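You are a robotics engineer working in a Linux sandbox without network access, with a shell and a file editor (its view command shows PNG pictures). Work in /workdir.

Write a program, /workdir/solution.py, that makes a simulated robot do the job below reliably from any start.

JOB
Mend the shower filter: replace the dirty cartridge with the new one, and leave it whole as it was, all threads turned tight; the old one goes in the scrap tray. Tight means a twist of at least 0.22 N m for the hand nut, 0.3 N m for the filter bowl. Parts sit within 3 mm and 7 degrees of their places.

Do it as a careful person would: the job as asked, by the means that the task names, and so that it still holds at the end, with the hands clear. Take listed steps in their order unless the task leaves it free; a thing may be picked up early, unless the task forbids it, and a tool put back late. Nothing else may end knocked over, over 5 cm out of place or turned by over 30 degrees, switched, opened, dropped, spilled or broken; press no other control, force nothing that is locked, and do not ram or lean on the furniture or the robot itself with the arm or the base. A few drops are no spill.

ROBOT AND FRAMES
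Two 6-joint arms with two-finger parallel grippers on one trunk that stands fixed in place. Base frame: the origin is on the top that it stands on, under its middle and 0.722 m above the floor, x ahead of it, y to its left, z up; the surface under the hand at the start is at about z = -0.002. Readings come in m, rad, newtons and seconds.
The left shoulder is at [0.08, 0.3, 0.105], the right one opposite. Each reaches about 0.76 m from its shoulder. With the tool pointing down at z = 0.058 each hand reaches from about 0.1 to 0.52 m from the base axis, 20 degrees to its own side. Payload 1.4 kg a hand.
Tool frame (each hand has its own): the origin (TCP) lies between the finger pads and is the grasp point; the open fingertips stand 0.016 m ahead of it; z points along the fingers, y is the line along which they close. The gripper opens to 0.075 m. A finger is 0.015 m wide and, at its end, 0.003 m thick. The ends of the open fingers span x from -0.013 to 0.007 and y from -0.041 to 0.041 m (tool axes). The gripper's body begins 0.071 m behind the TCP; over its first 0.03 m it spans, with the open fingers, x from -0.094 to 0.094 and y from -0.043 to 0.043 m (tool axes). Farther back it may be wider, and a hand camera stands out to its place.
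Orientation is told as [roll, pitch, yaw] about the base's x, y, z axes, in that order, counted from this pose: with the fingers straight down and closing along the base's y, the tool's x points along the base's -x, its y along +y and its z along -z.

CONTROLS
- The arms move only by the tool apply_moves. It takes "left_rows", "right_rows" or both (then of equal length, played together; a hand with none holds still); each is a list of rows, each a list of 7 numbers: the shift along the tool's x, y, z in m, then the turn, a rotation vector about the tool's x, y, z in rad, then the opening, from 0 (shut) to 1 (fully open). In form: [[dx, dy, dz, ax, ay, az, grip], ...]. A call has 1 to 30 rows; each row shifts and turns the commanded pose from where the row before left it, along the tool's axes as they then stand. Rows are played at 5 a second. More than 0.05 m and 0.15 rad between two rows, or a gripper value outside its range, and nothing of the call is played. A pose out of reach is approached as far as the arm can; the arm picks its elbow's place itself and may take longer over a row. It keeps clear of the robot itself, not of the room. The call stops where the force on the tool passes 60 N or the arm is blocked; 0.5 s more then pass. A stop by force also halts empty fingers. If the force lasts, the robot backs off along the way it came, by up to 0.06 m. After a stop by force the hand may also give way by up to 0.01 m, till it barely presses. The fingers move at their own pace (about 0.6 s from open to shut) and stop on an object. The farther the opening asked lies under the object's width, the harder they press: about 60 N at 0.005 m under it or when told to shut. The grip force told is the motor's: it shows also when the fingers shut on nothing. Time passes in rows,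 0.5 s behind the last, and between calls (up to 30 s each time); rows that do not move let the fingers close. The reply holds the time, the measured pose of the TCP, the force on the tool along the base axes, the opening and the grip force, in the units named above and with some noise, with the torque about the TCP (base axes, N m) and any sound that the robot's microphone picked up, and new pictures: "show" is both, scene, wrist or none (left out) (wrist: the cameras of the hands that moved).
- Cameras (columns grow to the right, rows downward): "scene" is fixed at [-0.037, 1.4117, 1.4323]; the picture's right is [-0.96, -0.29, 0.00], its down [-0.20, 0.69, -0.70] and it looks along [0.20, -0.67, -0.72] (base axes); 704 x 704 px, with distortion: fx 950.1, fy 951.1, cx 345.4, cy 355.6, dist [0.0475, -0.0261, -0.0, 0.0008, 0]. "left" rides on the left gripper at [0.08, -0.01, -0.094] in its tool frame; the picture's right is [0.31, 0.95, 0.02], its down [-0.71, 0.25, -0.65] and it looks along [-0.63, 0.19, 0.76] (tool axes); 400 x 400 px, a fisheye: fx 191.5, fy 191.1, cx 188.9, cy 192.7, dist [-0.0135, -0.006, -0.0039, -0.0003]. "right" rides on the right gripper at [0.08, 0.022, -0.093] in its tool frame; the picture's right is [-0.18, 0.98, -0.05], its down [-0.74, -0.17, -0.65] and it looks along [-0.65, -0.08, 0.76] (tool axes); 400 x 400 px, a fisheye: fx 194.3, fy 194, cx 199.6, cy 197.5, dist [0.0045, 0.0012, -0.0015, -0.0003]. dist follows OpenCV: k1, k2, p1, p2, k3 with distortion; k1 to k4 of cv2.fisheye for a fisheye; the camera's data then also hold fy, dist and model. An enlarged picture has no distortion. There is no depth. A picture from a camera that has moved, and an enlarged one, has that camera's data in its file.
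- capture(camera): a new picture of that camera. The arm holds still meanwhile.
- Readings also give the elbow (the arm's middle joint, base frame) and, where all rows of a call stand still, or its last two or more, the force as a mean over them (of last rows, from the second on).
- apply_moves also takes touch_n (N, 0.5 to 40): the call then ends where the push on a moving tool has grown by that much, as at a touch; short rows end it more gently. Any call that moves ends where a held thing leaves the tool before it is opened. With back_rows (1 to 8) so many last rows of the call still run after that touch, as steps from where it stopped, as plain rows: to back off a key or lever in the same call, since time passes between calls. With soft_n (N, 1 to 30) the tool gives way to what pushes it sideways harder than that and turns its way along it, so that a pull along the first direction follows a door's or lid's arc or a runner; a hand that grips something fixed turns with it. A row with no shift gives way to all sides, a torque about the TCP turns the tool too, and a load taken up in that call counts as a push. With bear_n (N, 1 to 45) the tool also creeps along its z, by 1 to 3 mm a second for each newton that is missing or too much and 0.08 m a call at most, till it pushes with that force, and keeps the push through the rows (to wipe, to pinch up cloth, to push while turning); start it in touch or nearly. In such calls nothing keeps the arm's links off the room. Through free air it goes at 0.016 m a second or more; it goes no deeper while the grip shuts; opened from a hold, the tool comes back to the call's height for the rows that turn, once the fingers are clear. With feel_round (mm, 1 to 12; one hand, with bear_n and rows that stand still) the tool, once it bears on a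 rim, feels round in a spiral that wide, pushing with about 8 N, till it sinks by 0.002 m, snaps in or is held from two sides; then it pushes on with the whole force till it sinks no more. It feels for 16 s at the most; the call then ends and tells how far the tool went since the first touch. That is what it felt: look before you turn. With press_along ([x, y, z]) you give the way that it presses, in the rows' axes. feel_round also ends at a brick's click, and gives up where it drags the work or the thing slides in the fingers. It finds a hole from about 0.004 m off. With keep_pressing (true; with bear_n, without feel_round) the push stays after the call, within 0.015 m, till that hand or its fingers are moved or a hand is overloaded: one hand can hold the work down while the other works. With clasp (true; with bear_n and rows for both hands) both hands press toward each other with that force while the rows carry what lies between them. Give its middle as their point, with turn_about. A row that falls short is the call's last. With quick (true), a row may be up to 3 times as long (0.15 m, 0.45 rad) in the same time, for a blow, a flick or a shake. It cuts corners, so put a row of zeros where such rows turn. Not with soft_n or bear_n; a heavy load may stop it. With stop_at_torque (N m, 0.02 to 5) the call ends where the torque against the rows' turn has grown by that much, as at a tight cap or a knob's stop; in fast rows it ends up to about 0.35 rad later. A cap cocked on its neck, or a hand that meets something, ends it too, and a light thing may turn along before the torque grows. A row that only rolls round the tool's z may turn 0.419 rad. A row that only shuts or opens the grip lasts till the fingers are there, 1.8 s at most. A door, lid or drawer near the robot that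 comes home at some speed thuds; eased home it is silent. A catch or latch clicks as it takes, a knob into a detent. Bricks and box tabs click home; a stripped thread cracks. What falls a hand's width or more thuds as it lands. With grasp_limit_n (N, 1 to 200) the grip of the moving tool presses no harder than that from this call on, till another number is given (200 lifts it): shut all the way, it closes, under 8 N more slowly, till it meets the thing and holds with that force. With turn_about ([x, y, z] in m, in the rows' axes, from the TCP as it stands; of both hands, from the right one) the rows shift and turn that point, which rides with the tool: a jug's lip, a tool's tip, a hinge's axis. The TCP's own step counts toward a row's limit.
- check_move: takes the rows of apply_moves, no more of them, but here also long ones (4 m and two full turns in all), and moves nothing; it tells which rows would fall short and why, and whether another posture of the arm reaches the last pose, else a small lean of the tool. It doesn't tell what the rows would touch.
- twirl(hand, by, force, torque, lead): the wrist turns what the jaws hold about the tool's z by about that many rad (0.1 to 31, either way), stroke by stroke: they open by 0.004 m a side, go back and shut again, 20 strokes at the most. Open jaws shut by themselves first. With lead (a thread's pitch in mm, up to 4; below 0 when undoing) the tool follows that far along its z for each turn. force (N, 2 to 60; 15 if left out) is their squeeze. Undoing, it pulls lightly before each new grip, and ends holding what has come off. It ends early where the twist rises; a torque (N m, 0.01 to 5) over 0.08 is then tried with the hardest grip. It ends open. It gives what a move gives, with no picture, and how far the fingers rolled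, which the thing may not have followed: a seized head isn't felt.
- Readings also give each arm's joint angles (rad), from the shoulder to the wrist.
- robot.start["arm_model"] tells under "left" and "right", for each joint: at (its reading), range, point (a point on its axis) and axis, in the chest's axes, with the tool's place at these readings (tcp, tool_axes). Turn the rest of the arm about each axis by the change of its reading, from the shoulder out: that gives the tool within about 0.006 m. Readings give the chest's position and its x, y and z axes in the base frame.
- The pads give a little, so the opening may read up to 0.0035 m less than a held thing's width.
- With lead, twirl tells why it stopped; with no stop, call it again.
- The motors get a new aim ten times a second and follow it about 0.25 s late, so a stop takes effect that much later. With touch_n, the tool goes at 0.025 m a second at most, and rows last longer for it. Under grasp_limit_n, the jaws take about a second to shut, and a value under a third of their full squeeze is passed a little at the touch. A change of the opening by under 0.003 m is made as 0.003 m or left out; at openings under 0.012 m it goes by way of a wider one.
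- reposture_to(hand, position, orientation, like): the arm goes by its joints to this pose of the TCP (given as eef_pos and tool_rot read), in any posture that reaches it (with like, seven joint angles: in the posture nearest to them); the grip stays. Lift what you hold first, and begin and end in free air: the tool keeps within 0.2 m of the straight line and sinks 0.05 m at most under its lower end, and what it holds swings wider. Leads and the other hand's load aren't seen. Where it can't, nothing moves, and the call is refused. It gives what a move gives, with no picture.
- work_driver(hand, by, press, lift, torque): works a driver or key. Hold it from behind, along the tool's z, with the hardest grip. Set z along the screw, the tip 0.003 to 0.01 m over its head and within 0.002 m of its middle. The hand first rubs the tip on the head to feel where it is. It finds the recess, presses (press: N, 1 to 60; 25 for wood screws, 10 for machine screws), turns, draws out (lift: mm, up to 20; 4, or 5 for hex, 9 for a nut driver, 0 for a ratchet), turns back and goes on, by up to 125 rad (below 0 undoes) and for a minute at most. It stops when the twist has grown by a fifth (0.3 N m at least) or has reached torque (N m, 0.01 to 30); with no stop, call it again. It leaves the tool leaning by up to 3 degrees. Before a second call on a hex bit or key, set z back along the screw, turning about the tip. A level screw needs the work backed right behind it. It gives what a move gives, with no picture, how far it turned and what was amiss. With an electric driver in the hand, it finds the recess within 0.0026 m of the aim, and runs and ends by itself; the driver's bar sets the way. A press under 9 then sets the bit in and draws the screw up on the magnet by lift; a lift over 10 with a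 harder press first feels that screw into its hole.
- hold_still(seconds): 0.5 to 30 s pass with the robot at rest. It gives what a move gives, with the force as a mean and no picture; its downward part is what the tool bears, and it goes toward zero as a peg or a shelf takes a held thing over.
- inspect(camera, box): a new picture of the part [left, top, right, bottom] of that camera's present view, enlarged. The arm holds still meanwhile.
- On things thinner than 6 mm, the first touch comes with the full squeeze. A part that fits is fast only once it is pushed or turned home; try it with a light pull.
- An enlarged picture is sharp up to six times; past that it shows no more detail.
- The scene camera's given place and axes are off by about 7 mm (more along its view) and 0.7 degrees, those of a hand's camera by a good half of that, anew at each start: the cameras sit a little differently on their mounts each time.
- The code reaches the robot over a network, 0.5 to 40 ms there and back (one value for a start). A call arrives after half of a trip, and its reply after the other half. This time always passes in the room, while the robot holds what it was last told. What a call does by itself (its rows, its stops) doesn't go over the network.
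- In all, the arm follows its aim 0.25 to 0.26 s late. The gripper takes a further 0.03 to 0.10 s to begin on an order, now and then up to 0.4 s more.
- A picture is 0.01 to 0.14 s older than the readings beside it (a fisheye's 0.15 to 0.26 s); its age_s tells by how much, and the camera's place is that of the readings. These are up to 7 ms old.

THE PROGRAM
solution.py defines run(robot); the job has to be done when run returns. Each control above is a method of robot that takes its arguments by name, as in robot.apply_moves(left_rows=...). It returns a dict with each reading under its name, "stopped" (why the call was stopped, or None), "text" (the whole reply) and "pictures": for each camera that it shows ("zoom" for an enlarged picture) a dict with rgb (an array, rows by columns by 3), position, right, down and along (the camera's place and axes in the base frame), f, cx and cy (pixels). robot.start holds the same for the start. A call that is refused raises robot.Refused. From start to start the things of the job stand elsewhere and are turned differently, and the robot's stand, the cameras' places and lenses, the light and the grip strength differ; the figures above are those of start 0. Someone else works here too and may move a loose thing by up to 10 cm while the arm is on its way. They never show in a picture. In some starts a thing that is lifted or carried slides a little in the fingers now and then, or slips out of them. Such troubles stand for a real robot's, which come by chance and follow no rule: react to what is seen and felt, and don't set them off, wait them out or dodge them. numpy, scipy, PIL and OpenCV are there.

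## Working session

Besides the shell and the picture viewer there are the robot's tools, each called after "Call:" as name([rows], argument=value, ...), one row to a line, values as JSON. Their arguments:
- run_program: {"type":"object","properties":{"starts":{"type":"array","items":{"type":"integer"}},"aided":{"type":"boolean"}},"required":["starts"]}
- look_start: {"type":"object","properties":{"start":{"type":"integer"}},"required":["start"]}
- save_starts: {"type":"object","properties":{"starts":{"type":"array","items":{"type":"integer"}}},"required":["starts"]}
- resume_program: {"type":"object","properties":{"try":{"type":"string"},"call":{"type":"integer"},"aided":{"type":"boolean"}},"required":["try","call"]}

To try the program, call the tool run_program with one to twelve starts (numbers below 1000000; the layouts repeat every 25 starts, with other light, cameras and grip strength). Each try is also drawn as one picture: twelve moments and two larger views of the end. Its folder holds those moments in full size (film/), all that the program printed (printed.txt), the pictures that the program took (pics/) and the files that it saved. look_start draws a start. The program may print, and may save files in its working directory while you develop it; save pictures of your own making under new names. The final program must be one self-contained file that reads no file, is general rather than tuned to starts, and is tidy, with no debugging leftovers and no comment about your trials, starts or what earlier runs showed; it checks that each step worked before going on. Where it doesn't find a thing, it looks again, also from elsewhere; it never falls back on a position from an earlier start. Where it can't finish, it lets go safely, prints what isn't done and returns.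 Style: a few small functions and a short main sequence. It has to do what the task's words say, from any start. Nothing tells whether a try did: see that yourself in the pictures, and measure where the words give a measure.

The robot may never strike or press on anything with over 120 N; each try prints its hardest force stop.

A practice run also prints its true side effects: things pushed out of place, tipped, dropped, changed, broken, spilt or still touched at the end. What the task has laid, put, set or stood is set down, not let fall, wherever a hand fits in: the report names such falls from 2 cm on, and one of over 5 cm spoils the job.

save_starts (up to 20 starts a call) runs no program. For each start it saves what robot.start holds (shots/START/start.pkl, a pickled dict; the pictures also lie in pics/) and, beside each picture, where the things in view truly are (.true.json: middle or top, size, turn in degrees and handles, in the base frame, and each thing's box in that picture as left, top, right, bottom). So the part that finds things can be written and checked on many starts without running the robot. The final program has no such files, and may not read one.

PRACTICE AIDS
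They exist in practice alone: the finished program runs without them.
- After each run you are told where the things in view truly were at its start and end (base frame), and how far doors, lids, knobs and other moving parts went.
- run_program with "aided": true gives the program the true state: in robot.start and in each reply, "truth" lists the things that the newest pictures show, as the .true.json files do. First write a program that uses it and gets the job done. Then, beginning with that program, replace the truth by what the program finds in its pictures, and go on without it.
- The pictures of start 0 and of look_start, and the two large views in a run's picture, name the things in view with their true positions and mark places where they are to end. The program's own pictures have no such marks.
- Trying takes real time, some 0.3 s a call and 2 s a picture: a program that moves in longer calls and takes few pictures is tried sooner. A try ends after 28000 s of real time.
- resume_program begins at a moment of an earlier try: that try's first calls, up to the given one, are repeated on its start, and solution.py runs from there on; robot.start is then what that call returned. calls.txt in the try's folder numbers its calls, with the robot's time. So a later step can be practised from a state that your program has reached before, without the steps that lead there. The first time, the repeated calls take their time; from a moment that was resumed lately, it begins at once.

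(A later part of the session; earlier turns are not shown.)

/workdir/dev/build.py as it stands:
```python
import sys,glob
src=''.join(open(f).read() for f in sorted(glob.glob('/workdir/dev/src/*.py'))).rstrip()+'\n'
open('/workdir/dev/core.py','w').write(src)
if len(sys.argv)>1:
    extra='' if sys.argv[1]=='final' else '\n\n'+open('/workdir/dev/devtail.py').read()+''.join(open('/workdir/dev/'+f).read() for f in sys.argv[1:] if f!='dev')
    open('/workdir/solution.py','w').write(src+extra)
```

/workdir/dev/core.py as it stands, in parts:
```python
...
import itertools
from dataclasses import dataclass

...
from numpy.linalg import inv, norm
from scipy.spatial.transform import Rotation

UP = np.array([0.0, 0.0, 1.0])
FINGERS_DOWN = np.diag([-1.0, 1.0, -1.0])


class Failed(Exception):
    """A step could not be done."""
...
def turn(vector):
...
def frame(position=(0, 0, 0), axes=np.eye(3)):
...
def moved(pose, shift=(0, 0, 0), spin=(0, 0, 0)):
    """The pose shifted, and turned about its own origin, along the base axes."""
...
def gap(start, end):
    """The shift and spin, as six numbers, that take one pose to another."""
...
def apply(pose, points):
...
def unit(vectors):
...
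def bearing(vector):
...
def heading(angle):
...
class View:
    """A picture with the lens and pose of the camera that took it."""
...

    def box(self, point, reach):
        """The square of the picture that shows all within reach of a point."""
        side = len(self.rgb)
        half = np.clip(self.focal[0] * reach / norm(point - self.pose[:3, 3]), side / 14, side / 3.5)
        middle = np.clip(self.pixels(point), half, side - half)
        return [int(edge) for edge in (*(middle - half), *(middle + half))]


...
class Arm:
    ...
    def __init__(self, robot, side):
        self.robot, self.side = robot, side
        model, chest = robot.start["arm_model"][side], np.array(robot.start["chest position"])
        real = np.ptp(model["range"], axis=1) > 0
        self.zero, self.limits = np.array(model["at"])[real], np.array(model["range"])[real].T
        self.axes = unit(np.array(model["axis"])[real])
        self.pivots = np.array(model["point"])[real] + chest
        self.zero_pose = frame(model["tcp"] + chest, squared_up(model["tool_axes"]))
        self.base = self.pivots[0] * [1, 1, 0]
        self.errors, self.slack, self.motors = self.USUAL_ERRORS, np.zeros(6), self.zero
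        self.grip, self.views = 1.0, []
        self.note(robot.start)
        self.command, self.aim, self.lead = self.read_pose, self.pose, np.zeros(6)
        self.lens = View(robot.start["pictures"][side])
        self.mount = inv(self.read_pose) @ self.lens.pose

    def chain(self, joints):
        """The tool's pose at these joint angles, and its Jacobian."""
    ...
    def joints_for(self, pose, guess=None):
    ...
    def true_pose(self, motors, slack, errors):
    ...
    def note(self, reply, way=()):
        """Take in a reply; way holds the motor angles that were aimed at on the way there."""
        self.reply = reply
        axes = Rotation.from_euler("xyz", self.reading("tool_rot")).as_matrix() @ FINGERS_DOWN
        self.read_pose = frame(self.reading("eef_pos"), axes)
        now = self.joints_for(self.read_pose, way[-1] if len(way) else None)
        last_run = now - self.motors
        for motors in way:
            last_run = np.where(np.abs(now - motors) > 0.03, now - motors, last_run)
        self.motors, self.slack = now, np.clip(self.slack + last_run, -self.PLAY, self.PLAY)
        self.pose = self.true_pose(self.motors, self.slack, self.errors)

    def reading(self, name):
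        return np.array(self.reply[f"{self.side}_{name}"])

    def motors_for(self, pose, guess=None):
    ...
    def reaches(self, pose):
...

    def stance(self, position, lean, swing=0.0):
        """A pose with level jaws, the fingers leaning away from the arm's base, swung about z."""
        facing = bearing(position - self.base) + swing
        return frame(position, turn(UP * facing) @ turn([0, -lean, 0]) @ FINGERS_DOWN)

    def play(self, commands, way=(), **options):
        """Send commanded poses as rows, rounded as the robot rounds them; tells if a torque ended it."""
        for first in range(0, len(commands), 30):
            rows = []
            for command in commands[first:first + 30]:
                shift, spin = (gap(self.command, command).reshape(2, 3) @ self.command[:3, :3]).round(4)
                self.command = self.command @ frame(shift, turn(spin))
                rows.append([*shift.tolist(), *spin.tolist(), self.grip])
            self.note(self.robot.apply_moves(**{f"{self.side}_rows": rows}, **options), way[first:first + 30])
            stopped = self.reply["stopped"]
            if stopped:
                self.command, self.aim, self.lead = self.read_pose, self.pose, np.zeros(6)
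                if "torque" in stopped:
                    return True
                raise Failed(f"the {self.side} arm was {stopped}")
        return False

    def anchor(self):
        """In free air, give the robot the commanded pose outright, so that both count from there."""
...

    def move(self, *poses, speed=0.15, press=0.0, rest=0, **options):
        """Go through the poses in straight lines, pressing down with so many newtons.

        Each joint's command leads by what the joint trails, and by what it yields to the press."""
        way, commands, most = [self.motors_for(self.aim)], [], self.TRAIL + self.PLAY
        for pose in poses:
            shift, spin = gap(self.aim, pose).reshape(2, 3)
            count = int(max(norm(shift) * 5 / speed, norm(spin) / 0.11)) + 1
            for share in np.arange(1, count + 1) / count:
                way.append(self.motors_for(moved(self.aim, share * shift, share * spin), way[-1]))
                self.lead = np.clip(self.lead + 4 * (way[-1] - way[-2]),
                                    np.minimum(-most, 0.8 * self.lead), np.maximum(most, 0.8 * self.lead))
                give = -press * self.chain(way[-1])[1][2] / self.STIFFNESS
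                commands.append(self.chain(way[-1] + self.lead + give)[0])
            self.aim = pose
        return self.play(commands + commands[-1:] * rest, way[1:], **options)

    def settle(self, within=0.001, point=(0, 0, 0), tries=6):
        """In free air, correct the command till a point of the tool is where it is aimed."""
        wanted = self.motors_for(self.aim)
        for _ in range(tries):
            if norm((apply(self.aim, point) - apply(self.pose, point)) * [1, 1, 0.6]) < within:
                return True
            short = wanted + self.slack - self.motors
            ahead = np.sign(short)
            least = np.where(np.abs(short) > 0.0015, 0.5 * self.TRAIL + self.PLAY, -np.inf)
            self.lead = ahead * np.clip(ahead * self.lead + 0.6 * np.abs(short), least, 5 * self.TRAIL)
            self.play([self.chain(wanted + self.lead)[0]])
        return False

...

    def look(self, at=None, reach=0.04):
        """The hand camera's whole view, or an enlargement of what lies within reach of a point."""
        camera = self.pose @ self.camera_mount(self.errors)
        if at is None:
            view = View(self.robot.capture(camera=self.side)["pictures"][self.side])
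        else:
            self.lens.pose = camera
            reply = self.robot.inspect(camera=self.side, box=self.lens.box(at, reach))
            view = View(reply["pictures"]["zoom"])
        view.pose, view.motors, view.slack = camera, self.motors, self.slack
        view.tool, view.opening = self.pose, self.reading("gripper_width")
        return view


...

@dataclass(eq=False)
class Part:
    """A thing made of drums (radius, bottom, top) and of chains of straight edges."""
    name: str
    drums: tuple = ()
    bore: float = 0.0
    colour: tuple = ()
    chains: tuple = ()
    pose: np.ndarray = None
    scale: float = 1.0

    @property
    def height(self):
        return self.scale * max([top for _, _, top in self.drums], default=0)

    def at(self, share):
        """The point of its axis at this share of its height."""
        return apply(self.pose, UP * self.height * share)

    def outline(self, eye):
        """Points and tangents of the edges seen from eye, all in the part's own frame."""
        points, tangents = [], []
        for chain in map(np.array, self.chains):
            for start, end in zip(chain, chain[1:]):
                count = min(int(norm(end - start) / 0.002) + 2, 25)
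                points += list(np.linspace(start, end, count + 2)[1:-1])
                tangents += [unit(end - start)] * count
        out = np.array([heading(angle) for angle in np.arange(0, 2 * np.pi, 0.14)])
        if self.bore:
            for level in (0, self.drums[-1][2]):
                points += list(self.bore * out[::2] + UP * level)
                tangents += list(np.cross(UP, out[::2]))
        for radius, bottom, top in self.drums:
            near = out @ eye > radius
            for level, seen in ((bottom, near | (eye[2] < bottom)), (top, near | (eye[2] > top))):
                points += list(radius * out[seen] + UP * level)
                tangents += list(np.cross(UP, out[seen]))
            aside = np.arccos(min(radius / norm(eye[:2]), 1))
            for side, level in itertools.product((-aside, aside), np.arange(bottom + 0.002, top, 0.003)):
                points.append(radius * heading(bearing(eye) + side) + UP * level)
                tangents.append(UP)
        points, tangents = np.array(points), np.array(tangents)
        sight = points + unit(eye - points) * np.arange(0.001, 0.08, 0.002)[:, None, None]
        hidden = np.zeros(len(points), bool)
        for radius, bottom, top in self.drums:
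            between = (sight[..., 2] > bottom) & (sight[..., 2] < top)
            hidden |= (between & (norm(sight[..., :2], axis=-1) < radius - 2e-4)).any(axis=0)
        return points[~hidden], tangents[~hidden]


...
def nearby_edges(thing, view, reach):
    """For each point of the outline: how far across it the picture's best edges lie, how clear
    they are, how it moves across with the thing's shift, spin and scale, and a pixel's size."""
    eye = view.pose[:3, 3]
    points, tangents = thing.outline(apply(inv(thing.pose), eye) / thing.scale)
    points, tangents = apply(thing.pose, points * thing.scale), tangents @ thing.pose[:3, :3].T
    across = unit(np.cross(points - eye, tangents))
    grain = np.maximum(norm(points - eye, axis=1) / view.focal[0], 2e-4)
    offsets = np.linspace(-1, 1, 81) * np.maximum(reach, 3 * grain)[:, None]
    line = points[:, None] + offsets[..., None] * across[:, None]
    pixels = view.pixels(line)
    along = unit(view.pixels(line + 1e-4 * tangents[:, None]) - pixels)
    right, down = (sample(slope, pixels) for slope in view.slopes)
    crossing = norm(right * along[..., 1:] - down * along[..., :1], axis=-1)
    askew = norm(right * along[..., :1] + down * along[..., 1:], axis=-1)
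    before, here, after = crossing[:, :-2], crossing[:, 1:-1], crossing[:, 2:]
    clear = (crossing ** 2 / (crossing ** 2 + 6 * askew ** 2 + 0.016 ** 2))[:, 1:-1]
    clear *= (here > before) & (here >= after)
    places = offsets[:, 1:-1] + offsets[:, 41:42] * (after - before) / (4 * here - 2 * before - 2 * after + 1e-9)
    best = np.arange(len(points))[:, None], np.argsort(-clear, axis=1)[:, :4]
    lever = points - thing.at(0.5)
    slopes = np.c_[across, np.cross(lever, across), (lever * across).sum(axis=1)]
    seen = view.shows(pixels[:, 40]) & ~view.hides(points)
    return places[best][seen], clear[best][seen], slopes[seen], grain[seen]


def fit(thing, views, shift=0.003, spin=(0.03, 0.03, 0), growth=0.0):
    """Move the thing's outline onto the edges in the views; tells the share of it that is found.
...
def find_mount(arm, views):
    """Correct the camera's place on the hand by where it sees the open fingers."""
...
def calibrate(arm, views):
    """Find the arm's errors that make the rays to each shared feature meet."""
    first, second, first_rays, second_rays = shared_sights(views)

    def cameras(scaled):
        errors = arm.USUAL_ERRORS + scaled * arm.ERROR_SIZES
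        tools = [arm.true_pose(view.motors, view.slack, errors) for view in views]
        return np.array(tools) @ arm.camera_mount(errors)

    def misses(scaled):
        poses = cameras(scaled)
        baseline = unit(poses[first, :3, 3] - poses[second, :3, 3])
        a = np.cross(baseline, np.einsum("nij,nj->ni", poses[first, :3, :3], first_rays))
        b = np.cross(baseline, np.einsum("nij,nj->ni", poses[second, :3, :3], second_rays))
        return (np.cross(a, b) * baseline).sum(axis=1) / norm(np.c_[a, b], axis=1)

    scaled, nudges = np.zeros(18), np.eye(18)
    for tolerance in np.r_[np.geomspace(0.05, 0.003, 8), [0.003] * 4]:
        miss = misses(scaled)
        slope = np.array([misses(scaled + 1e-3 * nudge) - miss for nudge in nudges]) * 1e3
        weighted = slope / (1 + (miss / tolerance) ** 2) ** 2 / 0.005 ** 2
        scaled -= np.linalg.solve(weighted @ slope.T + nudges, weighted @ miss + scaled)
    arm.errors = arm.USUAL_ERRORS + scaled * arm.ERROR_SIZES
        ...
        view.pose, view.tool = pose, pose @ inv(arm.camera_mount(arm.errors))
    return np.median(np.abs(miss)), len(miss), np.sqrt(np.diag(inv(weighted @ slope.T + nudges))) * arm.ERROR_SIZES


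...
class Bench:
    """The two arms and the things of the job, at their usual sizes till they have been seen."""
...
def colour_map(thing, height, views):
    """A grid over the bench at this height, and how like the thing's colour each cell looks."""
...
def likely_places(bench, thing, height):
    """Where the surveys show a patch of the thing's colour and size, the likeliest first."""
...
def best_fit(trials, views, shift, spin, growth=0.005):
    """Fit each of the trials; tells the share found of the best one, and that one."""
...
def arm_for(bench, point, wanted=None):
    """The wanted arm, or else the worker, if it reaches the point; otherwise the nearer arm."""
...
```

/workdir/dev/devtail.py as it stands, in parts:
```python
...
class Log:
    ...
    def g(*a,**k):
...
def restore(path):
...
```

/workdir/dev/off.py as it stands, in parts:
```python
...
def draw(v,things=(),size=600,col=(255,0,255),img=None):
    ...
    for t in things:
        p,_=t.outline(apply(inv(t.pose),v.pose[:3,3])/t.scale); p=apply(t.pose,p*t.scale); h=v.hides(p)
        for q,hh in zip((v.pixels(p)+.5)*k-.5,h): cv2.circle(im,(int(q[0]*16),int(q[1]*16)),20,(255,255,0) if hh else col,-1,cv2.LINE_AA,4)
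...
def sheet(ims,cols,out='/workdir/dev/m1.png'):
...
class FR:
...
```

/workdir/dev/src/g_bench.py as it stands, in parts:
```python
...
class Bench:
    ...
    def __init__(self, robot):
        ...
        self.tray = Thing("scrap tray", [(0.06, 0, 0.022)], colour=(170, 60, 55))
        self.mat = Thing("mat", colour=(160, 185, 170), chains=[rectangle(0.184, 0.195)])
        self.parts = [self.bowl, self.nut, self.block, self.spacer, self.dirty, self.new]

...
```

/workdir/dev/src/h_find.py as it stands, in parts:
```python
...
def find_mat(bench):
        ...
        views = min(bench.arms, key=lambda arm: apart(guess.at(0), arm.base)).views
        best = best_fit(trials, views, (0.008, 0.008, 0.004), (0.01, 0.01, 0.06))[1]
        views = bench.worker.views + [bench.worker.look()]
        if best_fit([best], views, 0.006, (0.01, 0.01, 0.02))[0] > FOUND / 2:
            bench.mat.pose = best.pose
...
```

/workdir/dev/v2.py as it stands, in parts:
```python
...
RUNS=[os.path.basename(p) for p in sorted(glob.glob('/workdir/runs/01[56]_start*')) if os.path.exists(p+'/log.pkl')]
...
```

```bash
    if wanted and apart(point, wanted.base) < REACH:
        return wanted
''').replace("def locate(bench, part):","def locate(bench, part, wanted=None):").replace("arm, middle = arm_for(bench, guess.at(0.5)), guess","arm, middle = arm_for(bench, guess.at(0.5), wanted), guess")
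open('src/h_find.py','w').write(s)
E
cat > devtail.py <<'E'
# ======== dev only
import sys, pickle, time, traceback, glob, os, copy
np.set_printoptions(suppress=True, linewidth=250, precision=4)
G=globals(); R=[None]; VIEWS=[]; EXTRA={}; FITS=[]
class Log:
    def __init__(s, robot): s.r=robot; s.log=[('start',{},robot.start)]; s.start=robot.start; s.Refused=robot.Refused; s.T={}; s.see(robot.start); s.n=0; s.t=0
    def see(s,o):
        for t in o.get('truth',[]):
            if 'centre' in t: s.T[t['name']]=t
    def __getattr__(s, n):
        def f(**k):
            o=getattr(s.r,n)(**k); s.n+=1; s.see(o); s.t=o.get('time',s.t)
            s.log.append((n,k,{a:b for a,b in o.items() if a not in ('left','right','scene','zoom','pictures')}))
            if o.get('stopped'): print('  STOP call',s.n,o['stopped'][:150])
            snd=[l for l in o['text'].split('\n') if 'sound' in l or 'heard' in l]
            if snd: print('  SOUND call',s.n,snd)
            if os.path.exists('/workdir/dev/HALT') or os.path.exists('HALT'): raise KeyboardInterrupt
            return o
        return f
    def tr(s,name):
        t=s.T.get(name); return t and (t['centre'],t['yaw'],t['tilt'])
_look=Arm.look
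def _lk(self,*a,**k):
    v=_look(self,*a,**k); v.n=self.robot.n; v.truth=dict(self.robot.T); v.side=self.side; v.i=len(VIEWS)
    VIEWS.append({k:x for k,x in v.__dict__.items() if k not in('shades','slopes')} if a and a[0] else v.__dict__); return v
Arm.look=_lk
mm=lambda x:(np.array(x)*1e3).round(1)
_fit=fit
def fit(thing,views,*a,**k):
    before=replace(thing); sh=_fit(thing,views,*a,**k); who=sys._getframe(1).f_code.co_name
    FITS.append((R[0].n,who,before.__dict__,dict(thing.__dict__),[v.i for v in views],a,k,sh))
    if who!='best_fit': _say(who,thing,sh,before)
    return sh
def _say(who,thing,sh,before):
    t=R[0].T.get(thing.name); print(R[0].n,f'   fit {who} {thing.name} {sh:.2f} at',mm(thing.at(.5)),'d',mm(thing.at(.5)-before.at(.5)),'tilt',np.degrees(thing.tilt[:2]).round(1),f's{thing.scale:.3f}',*(['err',mm(thing.at(.5)-t['centre']),t['tilt']] if t else []))
_best=best_fit
def best_fit(trials,*a,**k):
    b=replace(trials[0]); sh,t=_best(trials,*a,**k); _say(f'best{len(trials)}',t,sh,b); return sh,t
def _trace(name,enter=False):
    f=G[name]
    def g(*a,**k):
        names=[x.name if isinstance(x,Thing) else x.side if isinstance(x,Arm) else x.round(3) if isinstance(x,np.ndarray) else round(x,2) for x in a if isinstance(x,(Thing,Arm,float,int)) or getattr(x,'shape',0)==(3,)]
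        if enter: print(R[0].n,f't{R[0].t:.0f} >',name,*names)
        r=f(*a,**k); arm=next((x for x in a if isinstance(x,Arm)),None)
        if not enter: print(R[0].n,' <',name,*names,bool(r) if r is not None else '',*(state(arm) if arm else []))
        return r
    g.__name__=name; G[name]=g
def state(arm): return 'z',mm(apply(arm.pose,PINCH)[2]),'lag',mm(gap(arm.pose,arm.aim)[[0,1,2,5]]),'w',mm(arm.reading('gripper_width')),'Tz',arm.reading('ft_torque')[2],R[0].tr('filter head') or ''
for _n in 'put_aside scrap install seat_filter locate pick_up set_down slip_on screw_tight recover find_tray survey'.split():
    if _n in G: _trace(_n,True)
for _n in 'shut_on comes_off touch_down see_tray'.split(): _trace(_n)
_move=Arm.move
def _mv(self,*p,**k):
    r=_move(self,*p,**k); who=sys._getframe(1).f_code.co_name
    if k.get('press') or who=='comes_off' and 'speed' in k: print(R[0].n,'  ',who,f'sw{self.swing:.2f}',*state(self),*(['foot',mm(self.held.at(0)-sys._getframe(1).f_locals['mouth'])] if who=='slip_on' else []))
    return r
Arm.move=_mv
class _P(pickle.Pickler):
    def persistent_id(s,o): return 'robot' if isinstance(o,Log) else o.__name__ if isinstance(o,type) and o.__name__ in('Bench','Arm','View','Thing') else None
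class _U(pickle.Unpickler):
    def persistent_load(s,p): return R[0] if p=='robot' else G[p]
def save(bench,name):
    vs=[v for a in bench.arms for v in a.views+[a.lens]]; keep=[(v.shades,v.slopes) for v in vs]
    for v in vs: v.shades=v.slopes=None
    _P(open(name+'.cp','wb')).dump((bench,R[0].n)); print('CHECKPOINT',name,'call',R[0].n)
    for v,k in zip(vs,keep): v.shades,v.slopes=k
def restore(path):
    b,R[0].n=_U(open(glob.glob('/workdir/runs/'+path+'.cp')[0],'rb')).load()
    for v in [v for a in b.arms for v in a.views]: v.shades=cv2.GaussianBlur(v.rgb/np.float32(255),(0,0),.6); v.slopes=np.gradient(v.shades,axis=(1,0))
    return b
_persist=persist
def persist(bench,step,part):
    save(bench,step.__name__+'_'+part.name.split()[0]); return _persist(bench,step,part)
def dev(fn):
    def run(robot):
        out=sys.stdout; sys.stdout=open('out.txt','w',buffering=1); robot=R[0]=Log(robot); t=time.time()
        try: fn(robot)
        except BaseException: traceback.print_exc(file=sys.stdout); out.write('EXC '+traceback.format_exc()[-200:])
        finally:
            pickle.dump(dict(log=robot.log,views=[{k:x for k,x in v.items() if k not in('shades','slopes')} for v in VIEWS],extra=dict(EXTRA,T=robot.T),fits=FITS),open('log.pkl','wb'))
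            print('real time',round(time.time()-t),'cpu',round(time.process_time()),'sim',robot.t); sys.stdout.flush()
    return run
job=run; run=dev(job)
E
cat > e9.py <<'E'
@dev
def run(robot):
    bench=Bench(robot); look_over(bench); save(bench,'looked'); print('tray',bench.tray.at(0),robot.tr('scrap tray'))
E
python3 build.py e9.py; python3 -c "
import sys; sys.path.insert(0,'/workdir'); import solution"; wc -l core.py; df -h /workdir | tail -1; free -g | head -2
```

```text
1058 core.py
/dev/vda        252G  3.9G   78G   5% /
               total        used        free      shared  buff/cache   available
Mem:               3           0           3           0           0           3  File "<stdin>", line 181
    s=s.replace('''each shared feature meet."""''','''each shared feature meet; tells if they do."""')
                                                   ^
SyntaxError: unterminated triple-quoted string literal (detected at line 182)
```

```bash
ls -t /tmp/bash_jobs.$UID/ | head -3; d=$(ls -td /tmp/bash_jobs.$UID/* | sed -n 2p); ls -la $d
```

```text
a38b36c81201
total 92
drwxr-xr-x  7 agent agent  4096 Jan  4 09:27 .
drwxr-xr-x 22 root  root   4096 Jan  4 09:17 ..
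drwxr-xr-x  5 agent agent  4096 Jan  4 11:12 dev
drwxr-xr-x  2 agent agent  4096 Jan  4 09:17 pics
drwxr-xr-x 39 agent agent  4096 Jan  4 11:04 runs
drwxr-xr-x 26 agent agent  4096 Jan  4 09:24 shots
-rw-r--r--  1 agent agent 55576 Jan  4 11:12 solution.py
drwxr-xr-x  3 agent agent  4096 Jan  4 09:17 start0
```

```bash
cd /workdir/dev; cat > p1.py <<'E'
s=open('src/a_base.py').read()
s=s.replace("from dataclasses import dataclass","from dataclasses import dataclass, replace").replace("from scipy.spatial","from scipy.ndimage import gaussian_filter, label, maximum_filter\nfrom scipy.spatial")
s=s.replace("FINGERS_DOWN = np.diag([-1.0, 1.0, -1.0])\n","FINGERS_DOWN = np.diag([-1.0, 1.0, -1.0])\nPINCH = np.array([-0.001, 0.0, 0.011])  # where the pads hold a part, in the tool's frame\n")
s+='''def apart(first, second):
    """The distance between points as seen from above."""
    return norm((first - second)[..., :2], axis=-1)


def at_height(point, height):
    return np.r_[point[:2], height]


'''
open('src/a_base.py','w').write(s)

s=open('src/b_view.py').read()
s=s[:s.index("    def box(")]+'''    def box(self, points, margin):
        """The square of the picture that shows the points with a margin round them."""
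        side, pixels = len(self.rgb), self.pixels(points)
        margin *= self.focal[0] / norm(points.mean(axis=0) - self.pose[:3, 3])
        half = np.clip(np.ptp(pixels, axis=0).max() / 2 + margin, side / 14, side / 3.5)
        middle = np.clip((pixels.min(axis=0) + pixels.max(axis=0)) / 2, half, side - half)
        return [int(edge) for edge in (*(middle - half), *(middle + half))]


'''
open('src/b_view.py','w').write(s)

s=open('src/c_arm.py').read()
s=s.replace("self.grip, self.views = 1.0, []","self.grip, self.views, self.held, self.grasp = 1.0, [], None, None")
s=s.replace('''        self.pose = self.true_pose(self.motors, self.slack, self.errors)

''','''        self.pose = self.true_pose(self.motors, self.slack, self.errors)
        if self.held:
            self.held.pose = self.pose @ self.grasp

''')
s=s[:s.index("    def stance(")]+'''    def stance(self, point, lean, swing=0.0):
        """A pose with level jaws at the point, the fingers leaning away from the arm, then swung about z."""
        facing = bearing(point - self.base) + swing
        return frame(point, turn(UP * facing) @ turn([0, -lean, 0]) @ FINGERS_DOWN) @ frame(-PINCH)

    @property
    def swing(self):
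        outward = turn(UP * bearing(apply(self.aim, PINCH) - self.base))
        return bearing(np.cross(self.aim[:3, 1], UP) @ outward)

    def raised(self, pose, rise):
        """The pose raised, and leaning outward as little as the wrist needs there."""
        across = heading(bearing(pose[:3, 3] - self.base) - np.pi / 2)
        for lean in np.arange(0, 1.3, 0.1):
            if self.reaches(moved(pose, UP * rise, across * lean)):
                return moved(pose, UP * rise, across * lean)
        raise Failed(f"the {self.side} arm does not reach there")

    def arc(self, start, end):
        """Poses from start to end, as the joints would go by themselves."""
        first, last = self.joints_for(start, self.zero), self.joints_for(end, self.zero)
        count = int(max(np.abs(last - first).max() / 0.09, norm(gap(start, end)[:3]) / 0.025)) + 2
        return [self.chain(joints)[0] for joints in np.linspace(first, last, count)]

'''+s[s.index("    def play("):]
s=s.replace('''    def move(self, *poses,''','''    def command_for(self, motors, press=0.0):
        """Each joint's command leads by what the joint trails, and by what it yields to press and load."""
        load = self.held.weight if self.held else 0.0
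        return self.chain(motors + self.lead + (load - press) * self.chain(motors)[1][2] / self.STIFFNESS)[0]

    def move(self, *poses,''')
s=s.replace("so many newtons.\n\n        Each joint's command leads by what the joint trails, and by what it yields to the press.","so many newtons.")
s=s.replace('''                give = -press * self.chain(way[-1])[1][2] / self.STIFFNESS
                commands.append(self.chain(way[-1] + self.lead + give)[0])
''','''                commands.append(self.command_for(way[-1], press))
''').replace("self.play([self.chain(wanted + self.lead)[0]])","self.play([self.command_for(wanted)])").replace("point=(0, 0, 0), tries=6","point=PINCH, tries=5")
s=s.replace("def look(self, at=None, reach=0.04):","def look(self, at=None, margin=0.008):").replace("what lies within reach of a point","one thing")
s=s.replace('''            reply = self.robot.inspect(camera=self.side, box=self.lens.box(at, reach))
            view = View(reply["pictures"]["zoom"])''','''            box = self.lens.box(at.outline(camera[:3, 3])[0], margin)
            view = View(self.robot.inspect(camera=self.side, box=box)["pictures"]["zoom"])''')
open('src/c_arm.py','w').write(s)

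s=open('src/e_fit.py').read()
a=s.index("@dataclass"); b=s.index("        points, tangents = [], []")
s=s[:a]+'''@dataclass(eq=False)
class Thing:
    """A thing made of drums (radius, bottom, top) and of chains of straight edges."""
    name: str
    drums: tuple = ()
    bore: float = 0.0
    colour: tuple = ()
    chains: tuple = ()
    level: float = 0.0    # the height of its place above the filter's seat
    pinch: float = 0.009  # how far below its top it is held
    weight: float = 0.2   # N
    pitch: float = 0.0    # of its thread
    twist: float = 0.0    # the reading in N m, friction included, at which it is surely tight
    pose: np.ndarray = None
    scale: float = 1.0

    @property
    def height(self):
        return self.scale * self.drums[-1][2] if self.drums else 0.0

    @property
    def radius(self):
        return self.scale * (max(self.drums)[0] if self.drums else np.abs(self.chains).max())

    @property
    def width(self):
        """Its thickness where it is held."""
        return 2 * self.scale * self.drums[-1][0]

    @property
    def tilt(self):
        """The spin that takes upright to its axis."""
        return unit(np.cross(UP, self.pose[:3, 2])) * np.arccos(np.clip(self.pose[2, 2], -1, 1))

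    def at(self, share, beyond=0.0):
        """The point of its axis at this share of its height, and so far beyond."""
        return apply(self.pose, UP * (self.height * share + beyond))

    def placed(self, middle, axes=np.eye(3)):
        """A copy of it with its middle there."""
        return replace(self, pose=frame(middle, axes) @ frame(-UP * self.height / 2))

    def outline(self, eye):
        """Points and tangents of the edges that are seen from eye."""
        eye = apply(inv(self.pose), eye) / self.scale
'''+s[b:]
s=s.replace("        return points[~hidden], tangents[~hidden]","        return apply(self.pose, points[~hidden] * self.scale), tangents[~hidden] @ self.pose[:3, :3].T")
s=s.replace('''    points, tangents = thing.outline(apply(inv(thing.pose), eye) / thing.scale)
    points, tangents = apply(thing.pose, points * thing.scale), tangents @ thing.pose[:3, :3].T
''','''    points, tangents = thing.outline(eye)
''')
open('src/e_fit.py','w').write(s)

s=open('src/f_calib.py').read().replace("Part(","Thing(")
a=s.index("    return np.median(np.abs(miss)), len(miss)")
s=s[:a]+'''    return np.median(np.abs(miss)) < 0.004


# Bearing toward the other arm, reach, height, lean, swing and roll of the views from above the work.
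SURVEY = [(-0.35, 0.24, 0.22, 0.50, 0.0, 0), (-0.45, 0.25, 0.23, 0.70, 0.8, 0), (-0.10, 0.38, 0.33, 1.15, 0.4, 0),
          (0.00, 0.18, 0.21, 0.40, 0.0, 0), (0.10, 0.26, 0.23, 0.80, 0.9, 0), (0.30, 0.23, 0.29, 1.00, 0.0, 0),
          (0.40, 0.26, 0.23, 0.75, -0.8, 0), (0.55, 0.39, 0.31, 1.10, -0.3, 0), (0.60, 0.20, 0.21, 0.45, 0.4, 0),
          (0.80, 0.32, 0.22, 0.55, 0.1, 0), (0.85, 0.26, 0.23, 0.80, -0.9, 0), (0.90, 0.28, 0.22, 0.40, 0, -1.5),
          (0.40, 0.24, 0.22, 0.40, 0, -1.5), (-0.10, 0.24, 0.22, 0.40, 0, -1.5), (-0.60, 0.24, 0.22, 0.40, 0, -0.6),
          (-0.70, 0.24, 0.22, 0.40, 0, 1.5), (-0.10, 0.24, 0.22, 0.40, 0, 1.5), (0.45, 0.28, 0.22, 0.40, 0, 1.5)]


def survey(arm):
    """Rise, and take pictures of the work from all round."""
    inward, views = -np.sign(arm.base[1]), []
    arm.move(arm.raised(arm.aim, max(0.23 - arm.aim[2, 3], 0)))
    arm.anchor()
    for toward, reach, height, lean, swing, roll in SURVEY:
        spot = arm.base + heading(inward * toward) * reach + UP * height
        pose = arm.stance(spot, lean, inward * swing) @ frame(axes=turn(-UP * inward * roll))
        arm.move(*([pose] if views else arm.arc(arm.aim, pose)), rest=2)
        views.append(arm.look())
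    return views


def wake(arm):
    """Calibrate the arm on its first picture and on a survey."""
    arm.views = [arm.look()]
    for _ in range(2):
        arm.views += survey(arm)
        find_mount(arm, arm.views)
        if calibrate(arm, arm.views):
            return
    raise Failed(f"the {arm.side} arm's pictures do not agree with each other")


'''
s=s.replace("each shared feature meet.","each shared feature meet; tells if they do.")
open('src/f_calib.py','w').write(s)
s=open('off.py').read()
s=s.replace("p,_=t.outline(apply(inv(t.pose),v.pose[:3,3])/t.scale); p=apply(t.pose,p*t.scale);","p,_=t.outline(v.pose[:3,3]);")
open('off.py','w').write(s)
E
python3 p1.py; python3 build.py e9.py; cat > v8.py <<'E'
from v2 import *
import core
for r in RUNS[::1]:
    d,vs=load(r); T=d['extra']['T']; b=Bench(FR(d['log'][0][2])); b.arms[0].views=vs[:13]; b.arms[1].views=vs[13:]
    if r==RUNS[0]:
        arm=b.arms[0]; print([arm.reaches(arm.stance(arm.base+heading(t)*re+UP*h,l,s)@frame(axes=turn(-UP*ro))) for t,re,h,l,s,ro in SURVEY])
    if 'service board' not in T: continue
    s=T['service board']['size'][0]/.775; t0=time.time()
    p=likely_places(b,b.bowl,.138)[0]; arm=arm_for(b,p); g=b.bowl.placed(at_height(p,.098)); sh=fit(g,arm.views,.008,(.05,.05,0),.02)
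    print(r[-3:],f's{s:.3f} bowl {sh:.2f} {g.scale/s:.3f}',((g.at(.5)-T['filter bowl']['centre'])*1e3).round(0),np.degrees(g.tilt[:2]).round(1),T['filter bowl']['tilt'],end=' ')
    b.mat.scale=s; p=likely_places(b,b.mat,g.at(0)[2]-.032)[0]; views=min(b.arms,key=lambda a:apart(p,a.base)).views
    sh,m=best_fit([b.mat.placed(p,turn(UP*a)) for a in (-.3,-.15,0,.15,.3)],views,(.008,.008,.004),(.01,.01,.06))
    sh2,m=best_fit([m],arm.views,.006,(.01,.01,.02))
    print(f'mat {sh:.2f} {sh2:.2f} {m.scale/s:.3f} moved{apart(m.at(0),p)*1e3:.0f} yaw',round(np.degrees(bearing(m.pose[:3,0]))-90-T['service board']['yaw'],1),np.degrees(m.tilt[:2]).round(1),(apply(inv(m.pose),g.at(0))/s*1e3).round(1),end=' '); b.mat.pose=m.pose
    for n,th in (('scrap tray',b.tray),('new cartridge',b.new)):
        print([int(apart(q,np.array(T[n]['centre']))*1e3) for q in likely_places(b,th,b.top+.015)],end=' ')
    print(round(time.time()-t0))
E
python3 v8.py
```

```text
[np.True_, np.True_, np.True_, np.True_, np.True_, np.True_, np.True_, np.True_, np.True_, np.True_, np.True_, np.True_, np.True_, np.True_, np.True_, np.True_, np.True_, np.True_]
100 s0.983 bowl 0.49 1.000 [ 7.  4. -2.] [-0.7 -0.2] 0 mat 0.65 0.66 0.994 moved2 yaw -0.3 [-0.9  0.9] [   7.  -195.6   31.2] [29, 6, 619, 184] [25, 453, 497, 751] 3
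102 s1.037 bowl 0.47 0.999 [ 3. -4. -1.] [0.1 0.1] 0 mat 0.55 0.55 0.996 moved14 yaw -0.9 [-0.5  0.4] [   5.8 -198.6   32.8] [12, 55, 850, 784] [8, 90, 12, 282] 3
103 s1.049 bowl 0.48 0.990 [-8.  4.  2.] [-0.   0.4] 0 mat 0.71 0.46 0.998 moved13 yaw 0.5 [-0.1  0.2] [   4.5 -194.3   33.2] [28, 221, 325, 986] [17, 432, 1123, 530] 3
104 s0.990 bowl 0.47 1.018 [14.  6. -3.] [0.1 2.1] 0 mat 0.63 0.64 0.989 moved3 yaw -0.4 [-0.9  0.4] [   4.1 -193.7   28.1] [6, 24, 711, 249] [8, 436, 505, 152] 3
105 s1.032 bowl 0.47 0.999 [12. -5. -2.] [-0.6 -0. ] 0 mat 0.70 0.71 0.988 moved15 yaw -0.4 [-0.6  0.7] [  -2.4 -197.9   32.2] [5, 24, 662, 323] [17, 18, 276, 372] 3
107 s0.996 bowl 0.49 0.999 [-7. -5.  0.] [-0.5  0.5] 0 mat 0.68 0.69 0.987 moved9 yaw 0.2 [-0.4  1.2] [  -1.8 -197.6   31.6] [14, 19, 254, 355] [408, 492, 377, 710] 3
108 s0.999 bowl 0.17 1.002 [-14. -34.   7.] [ 0.6 -1.4] 0 mat 0.72 0.73 0.989 moved19 yaw -0.2 [0.1 1.1] [   3.1 -220.7   45.8] [7, 23, 648, 350] [491, 395, 387, 15] 3
109 s1.000 bowl 0.45 1.015 [-1. -9. -2.] [ 4.8 -4. ] 8 mat 0.63 0.67 0.994 moved5 yaw -0.6 [-0.7  0.4] [  35.4 -177.3   38.7] [9, 23, 653, 225] [7, 382, 478, 111] 3
110 s1.000 bowl 0.51 0.993 [2. 1. 0.] [0.1 0.2] 0 mat 0.70 0.54 0.997 moved13 yaw -0.2 [0.2 0.5] [   1.4 -193.7   32.1] [9, 181, 320, 986] [20, 1111, 394, 467] 3
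111 s1.000 bowl 0.50 0.996 [-13.   0.   6.] [-0.7 -0. ] 0 mat 0.71 0.76 0.990 moved17 yaw 0.7 [ 0.2 -0.1] [   0.4 -195.3   31.3] [9, 24, 420, 379] [18, 292, 318, 377] 3
112 s1.049 bowl 0.49 0.984 [ 7.  5. -6.] [-0.3  1.2] 0 mat 0.64 0.69 0.989 moved4 yaw 0.1 [-0.6  1.1] [   3.4 -195.2   34.1] [13, 7, 666, 310] [17, 419, 478, 750] 3
113 s1.025 bowl 0.44 0.986 [ 3.  2. -5.] [-0.1  0.4] 0 mat 0.58 0.58 0.990 moved6 yaw -1.1 [-0.6  0.9] [   6.  -192.9   32.6] [7, 5, 710, 253] [27, 36, 258, 340] 3
114 s0.988 bowl 0.48 1.017 [-11.   1.  -1.] [-5.2  1.7] 5 mat 0.64 0.65 0.992 moved9 yaw 0.2 [-0.6  0.6] [   2.3 -197.7   31.6] [7, 13, 691, 613] [325, 450, 729, 10] 3
116 s0.978 bowl 0.49 1.012 [-5. -5. -2.] [-1.5  1. ] 0 mat 0.71 0.71 0.996 moved2 yaw 0.1 [-0.1  1. ] [   2.4 -197.    31.1] [1, 370, 846, 368] [6, 374, 466, 567] 4
117 s1.001 bowl 0.48 1.003 [-3.  0. -1.] [-0.9  0.8] 0 mat 0.64 0.65 0.996 moved8 yaw 0.4 [0.  0.9] [ -19.2 -196.4   31. ] [9, 33, 554, 340] [363, 297, 367, 607] 3
118 s1.004 bowl 0.50 0.987 [ 2.  1. -2.] [-0.1  0.7] 0 mat 0.71 0.59 0.994 moved19 yaw -0.6 [-0.4  0.7] [   3.2 -194.2   33.9] [16, 1031, 879, 323] [22, 1132, 443, 450] 3
119 s1.043 bowl 0.48 0.992 [ 4. -4.  0.] [-0.7  0.3] 0 mat 0.66 0.67 0.992 moved3 yaw -0.2 [0.  0.3] [   1.9 -195.4   32.6] [15, 9, 627, 240] [294, 18, 72, 386] 3
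120 s1.052 bowl 0.48 0.991 [ 4. -4.  0.] [-0.7  1.1] 0 mat 0.56 0.58 0.994 moved12 yaw -0.6 [-0.9  0.4] [ -20.7 -199.9   33.4] [9, 17, 649, 270] [288, 19, 288, 642] 3
123 s0.992 bowl 0.51 1.000 [-9. -1.  0.] [-0.9  0.3] 0 mat 0.66 0.67 0.988 moved2 yaw 0.1 [-0.6  1. ] [   5.7 -198.9   31. ] [10, 18, 196, 294] [8, 499, 424, 715] 3
```

```bash
cd /workdir/dev; cat > v9.py <<'E'
from v2 import *
ims=[]
for r in RUNS:
    d,vs=load(r); b=Bench(FR(d['log'][0][2]))
    m=[colour_map(t,h,vs[13:])[1] for t,h in ((b.tray,.02),(b.mat,.008),(b.new,.025))]
    im=(np.dstack(m)[::-1,::-1][:,:230]*255).astype(np.uint8).copy(); cv2.putText(im,r[-3:],(2,110),0,.4,(255,0,255)); ims.append(im)
sheet(ims,6)
E
python3 v9.py
```

```text
(no output)
```

View /workdir/dev/m1.png

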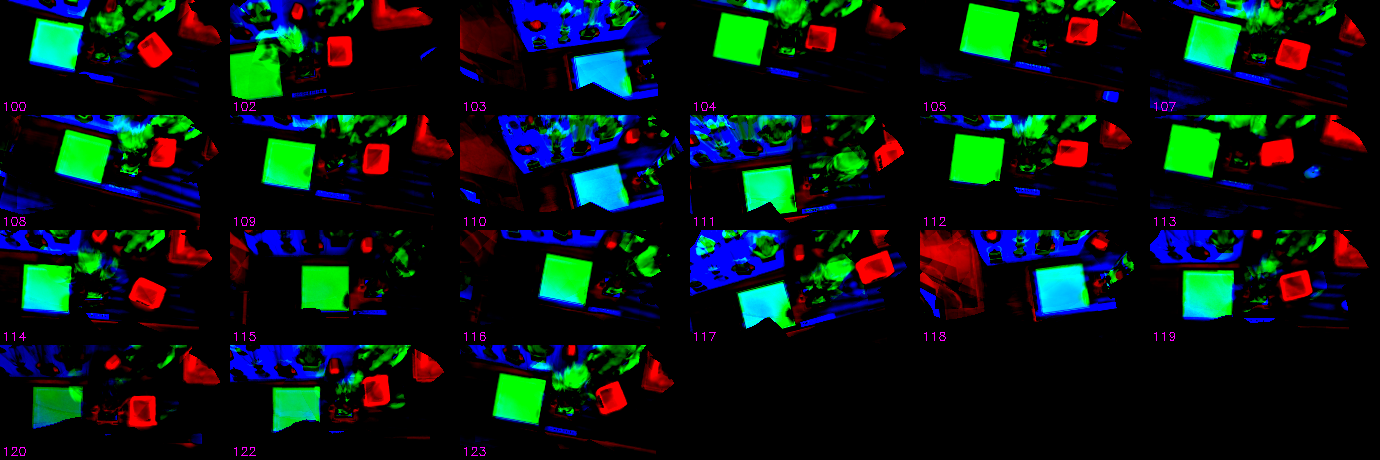

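```bash
cd /workdir/dev; sed -i 's/views, (0.008, 0.008, 0.004), (0.01, 0.01, 0.06))\[1\]/views, 0.005, (0.01, 0.01, 0.06))[1]/; s/best_fit(\[best\], views, 0.006, (0.01, 0.01, 0.02))\[0\] > FOUND \/ 2/best_fit([best], views, 0.004, (0.01, 0.01, 0.02))[0] > FOUND/' src/h_find.py; sed -i 's/rectangle(0.184, 0.195)/rectangle(0.183, 0.1935)/' src/g_bench.py; python3 build.py e9.py
```

```text
(no output)
```

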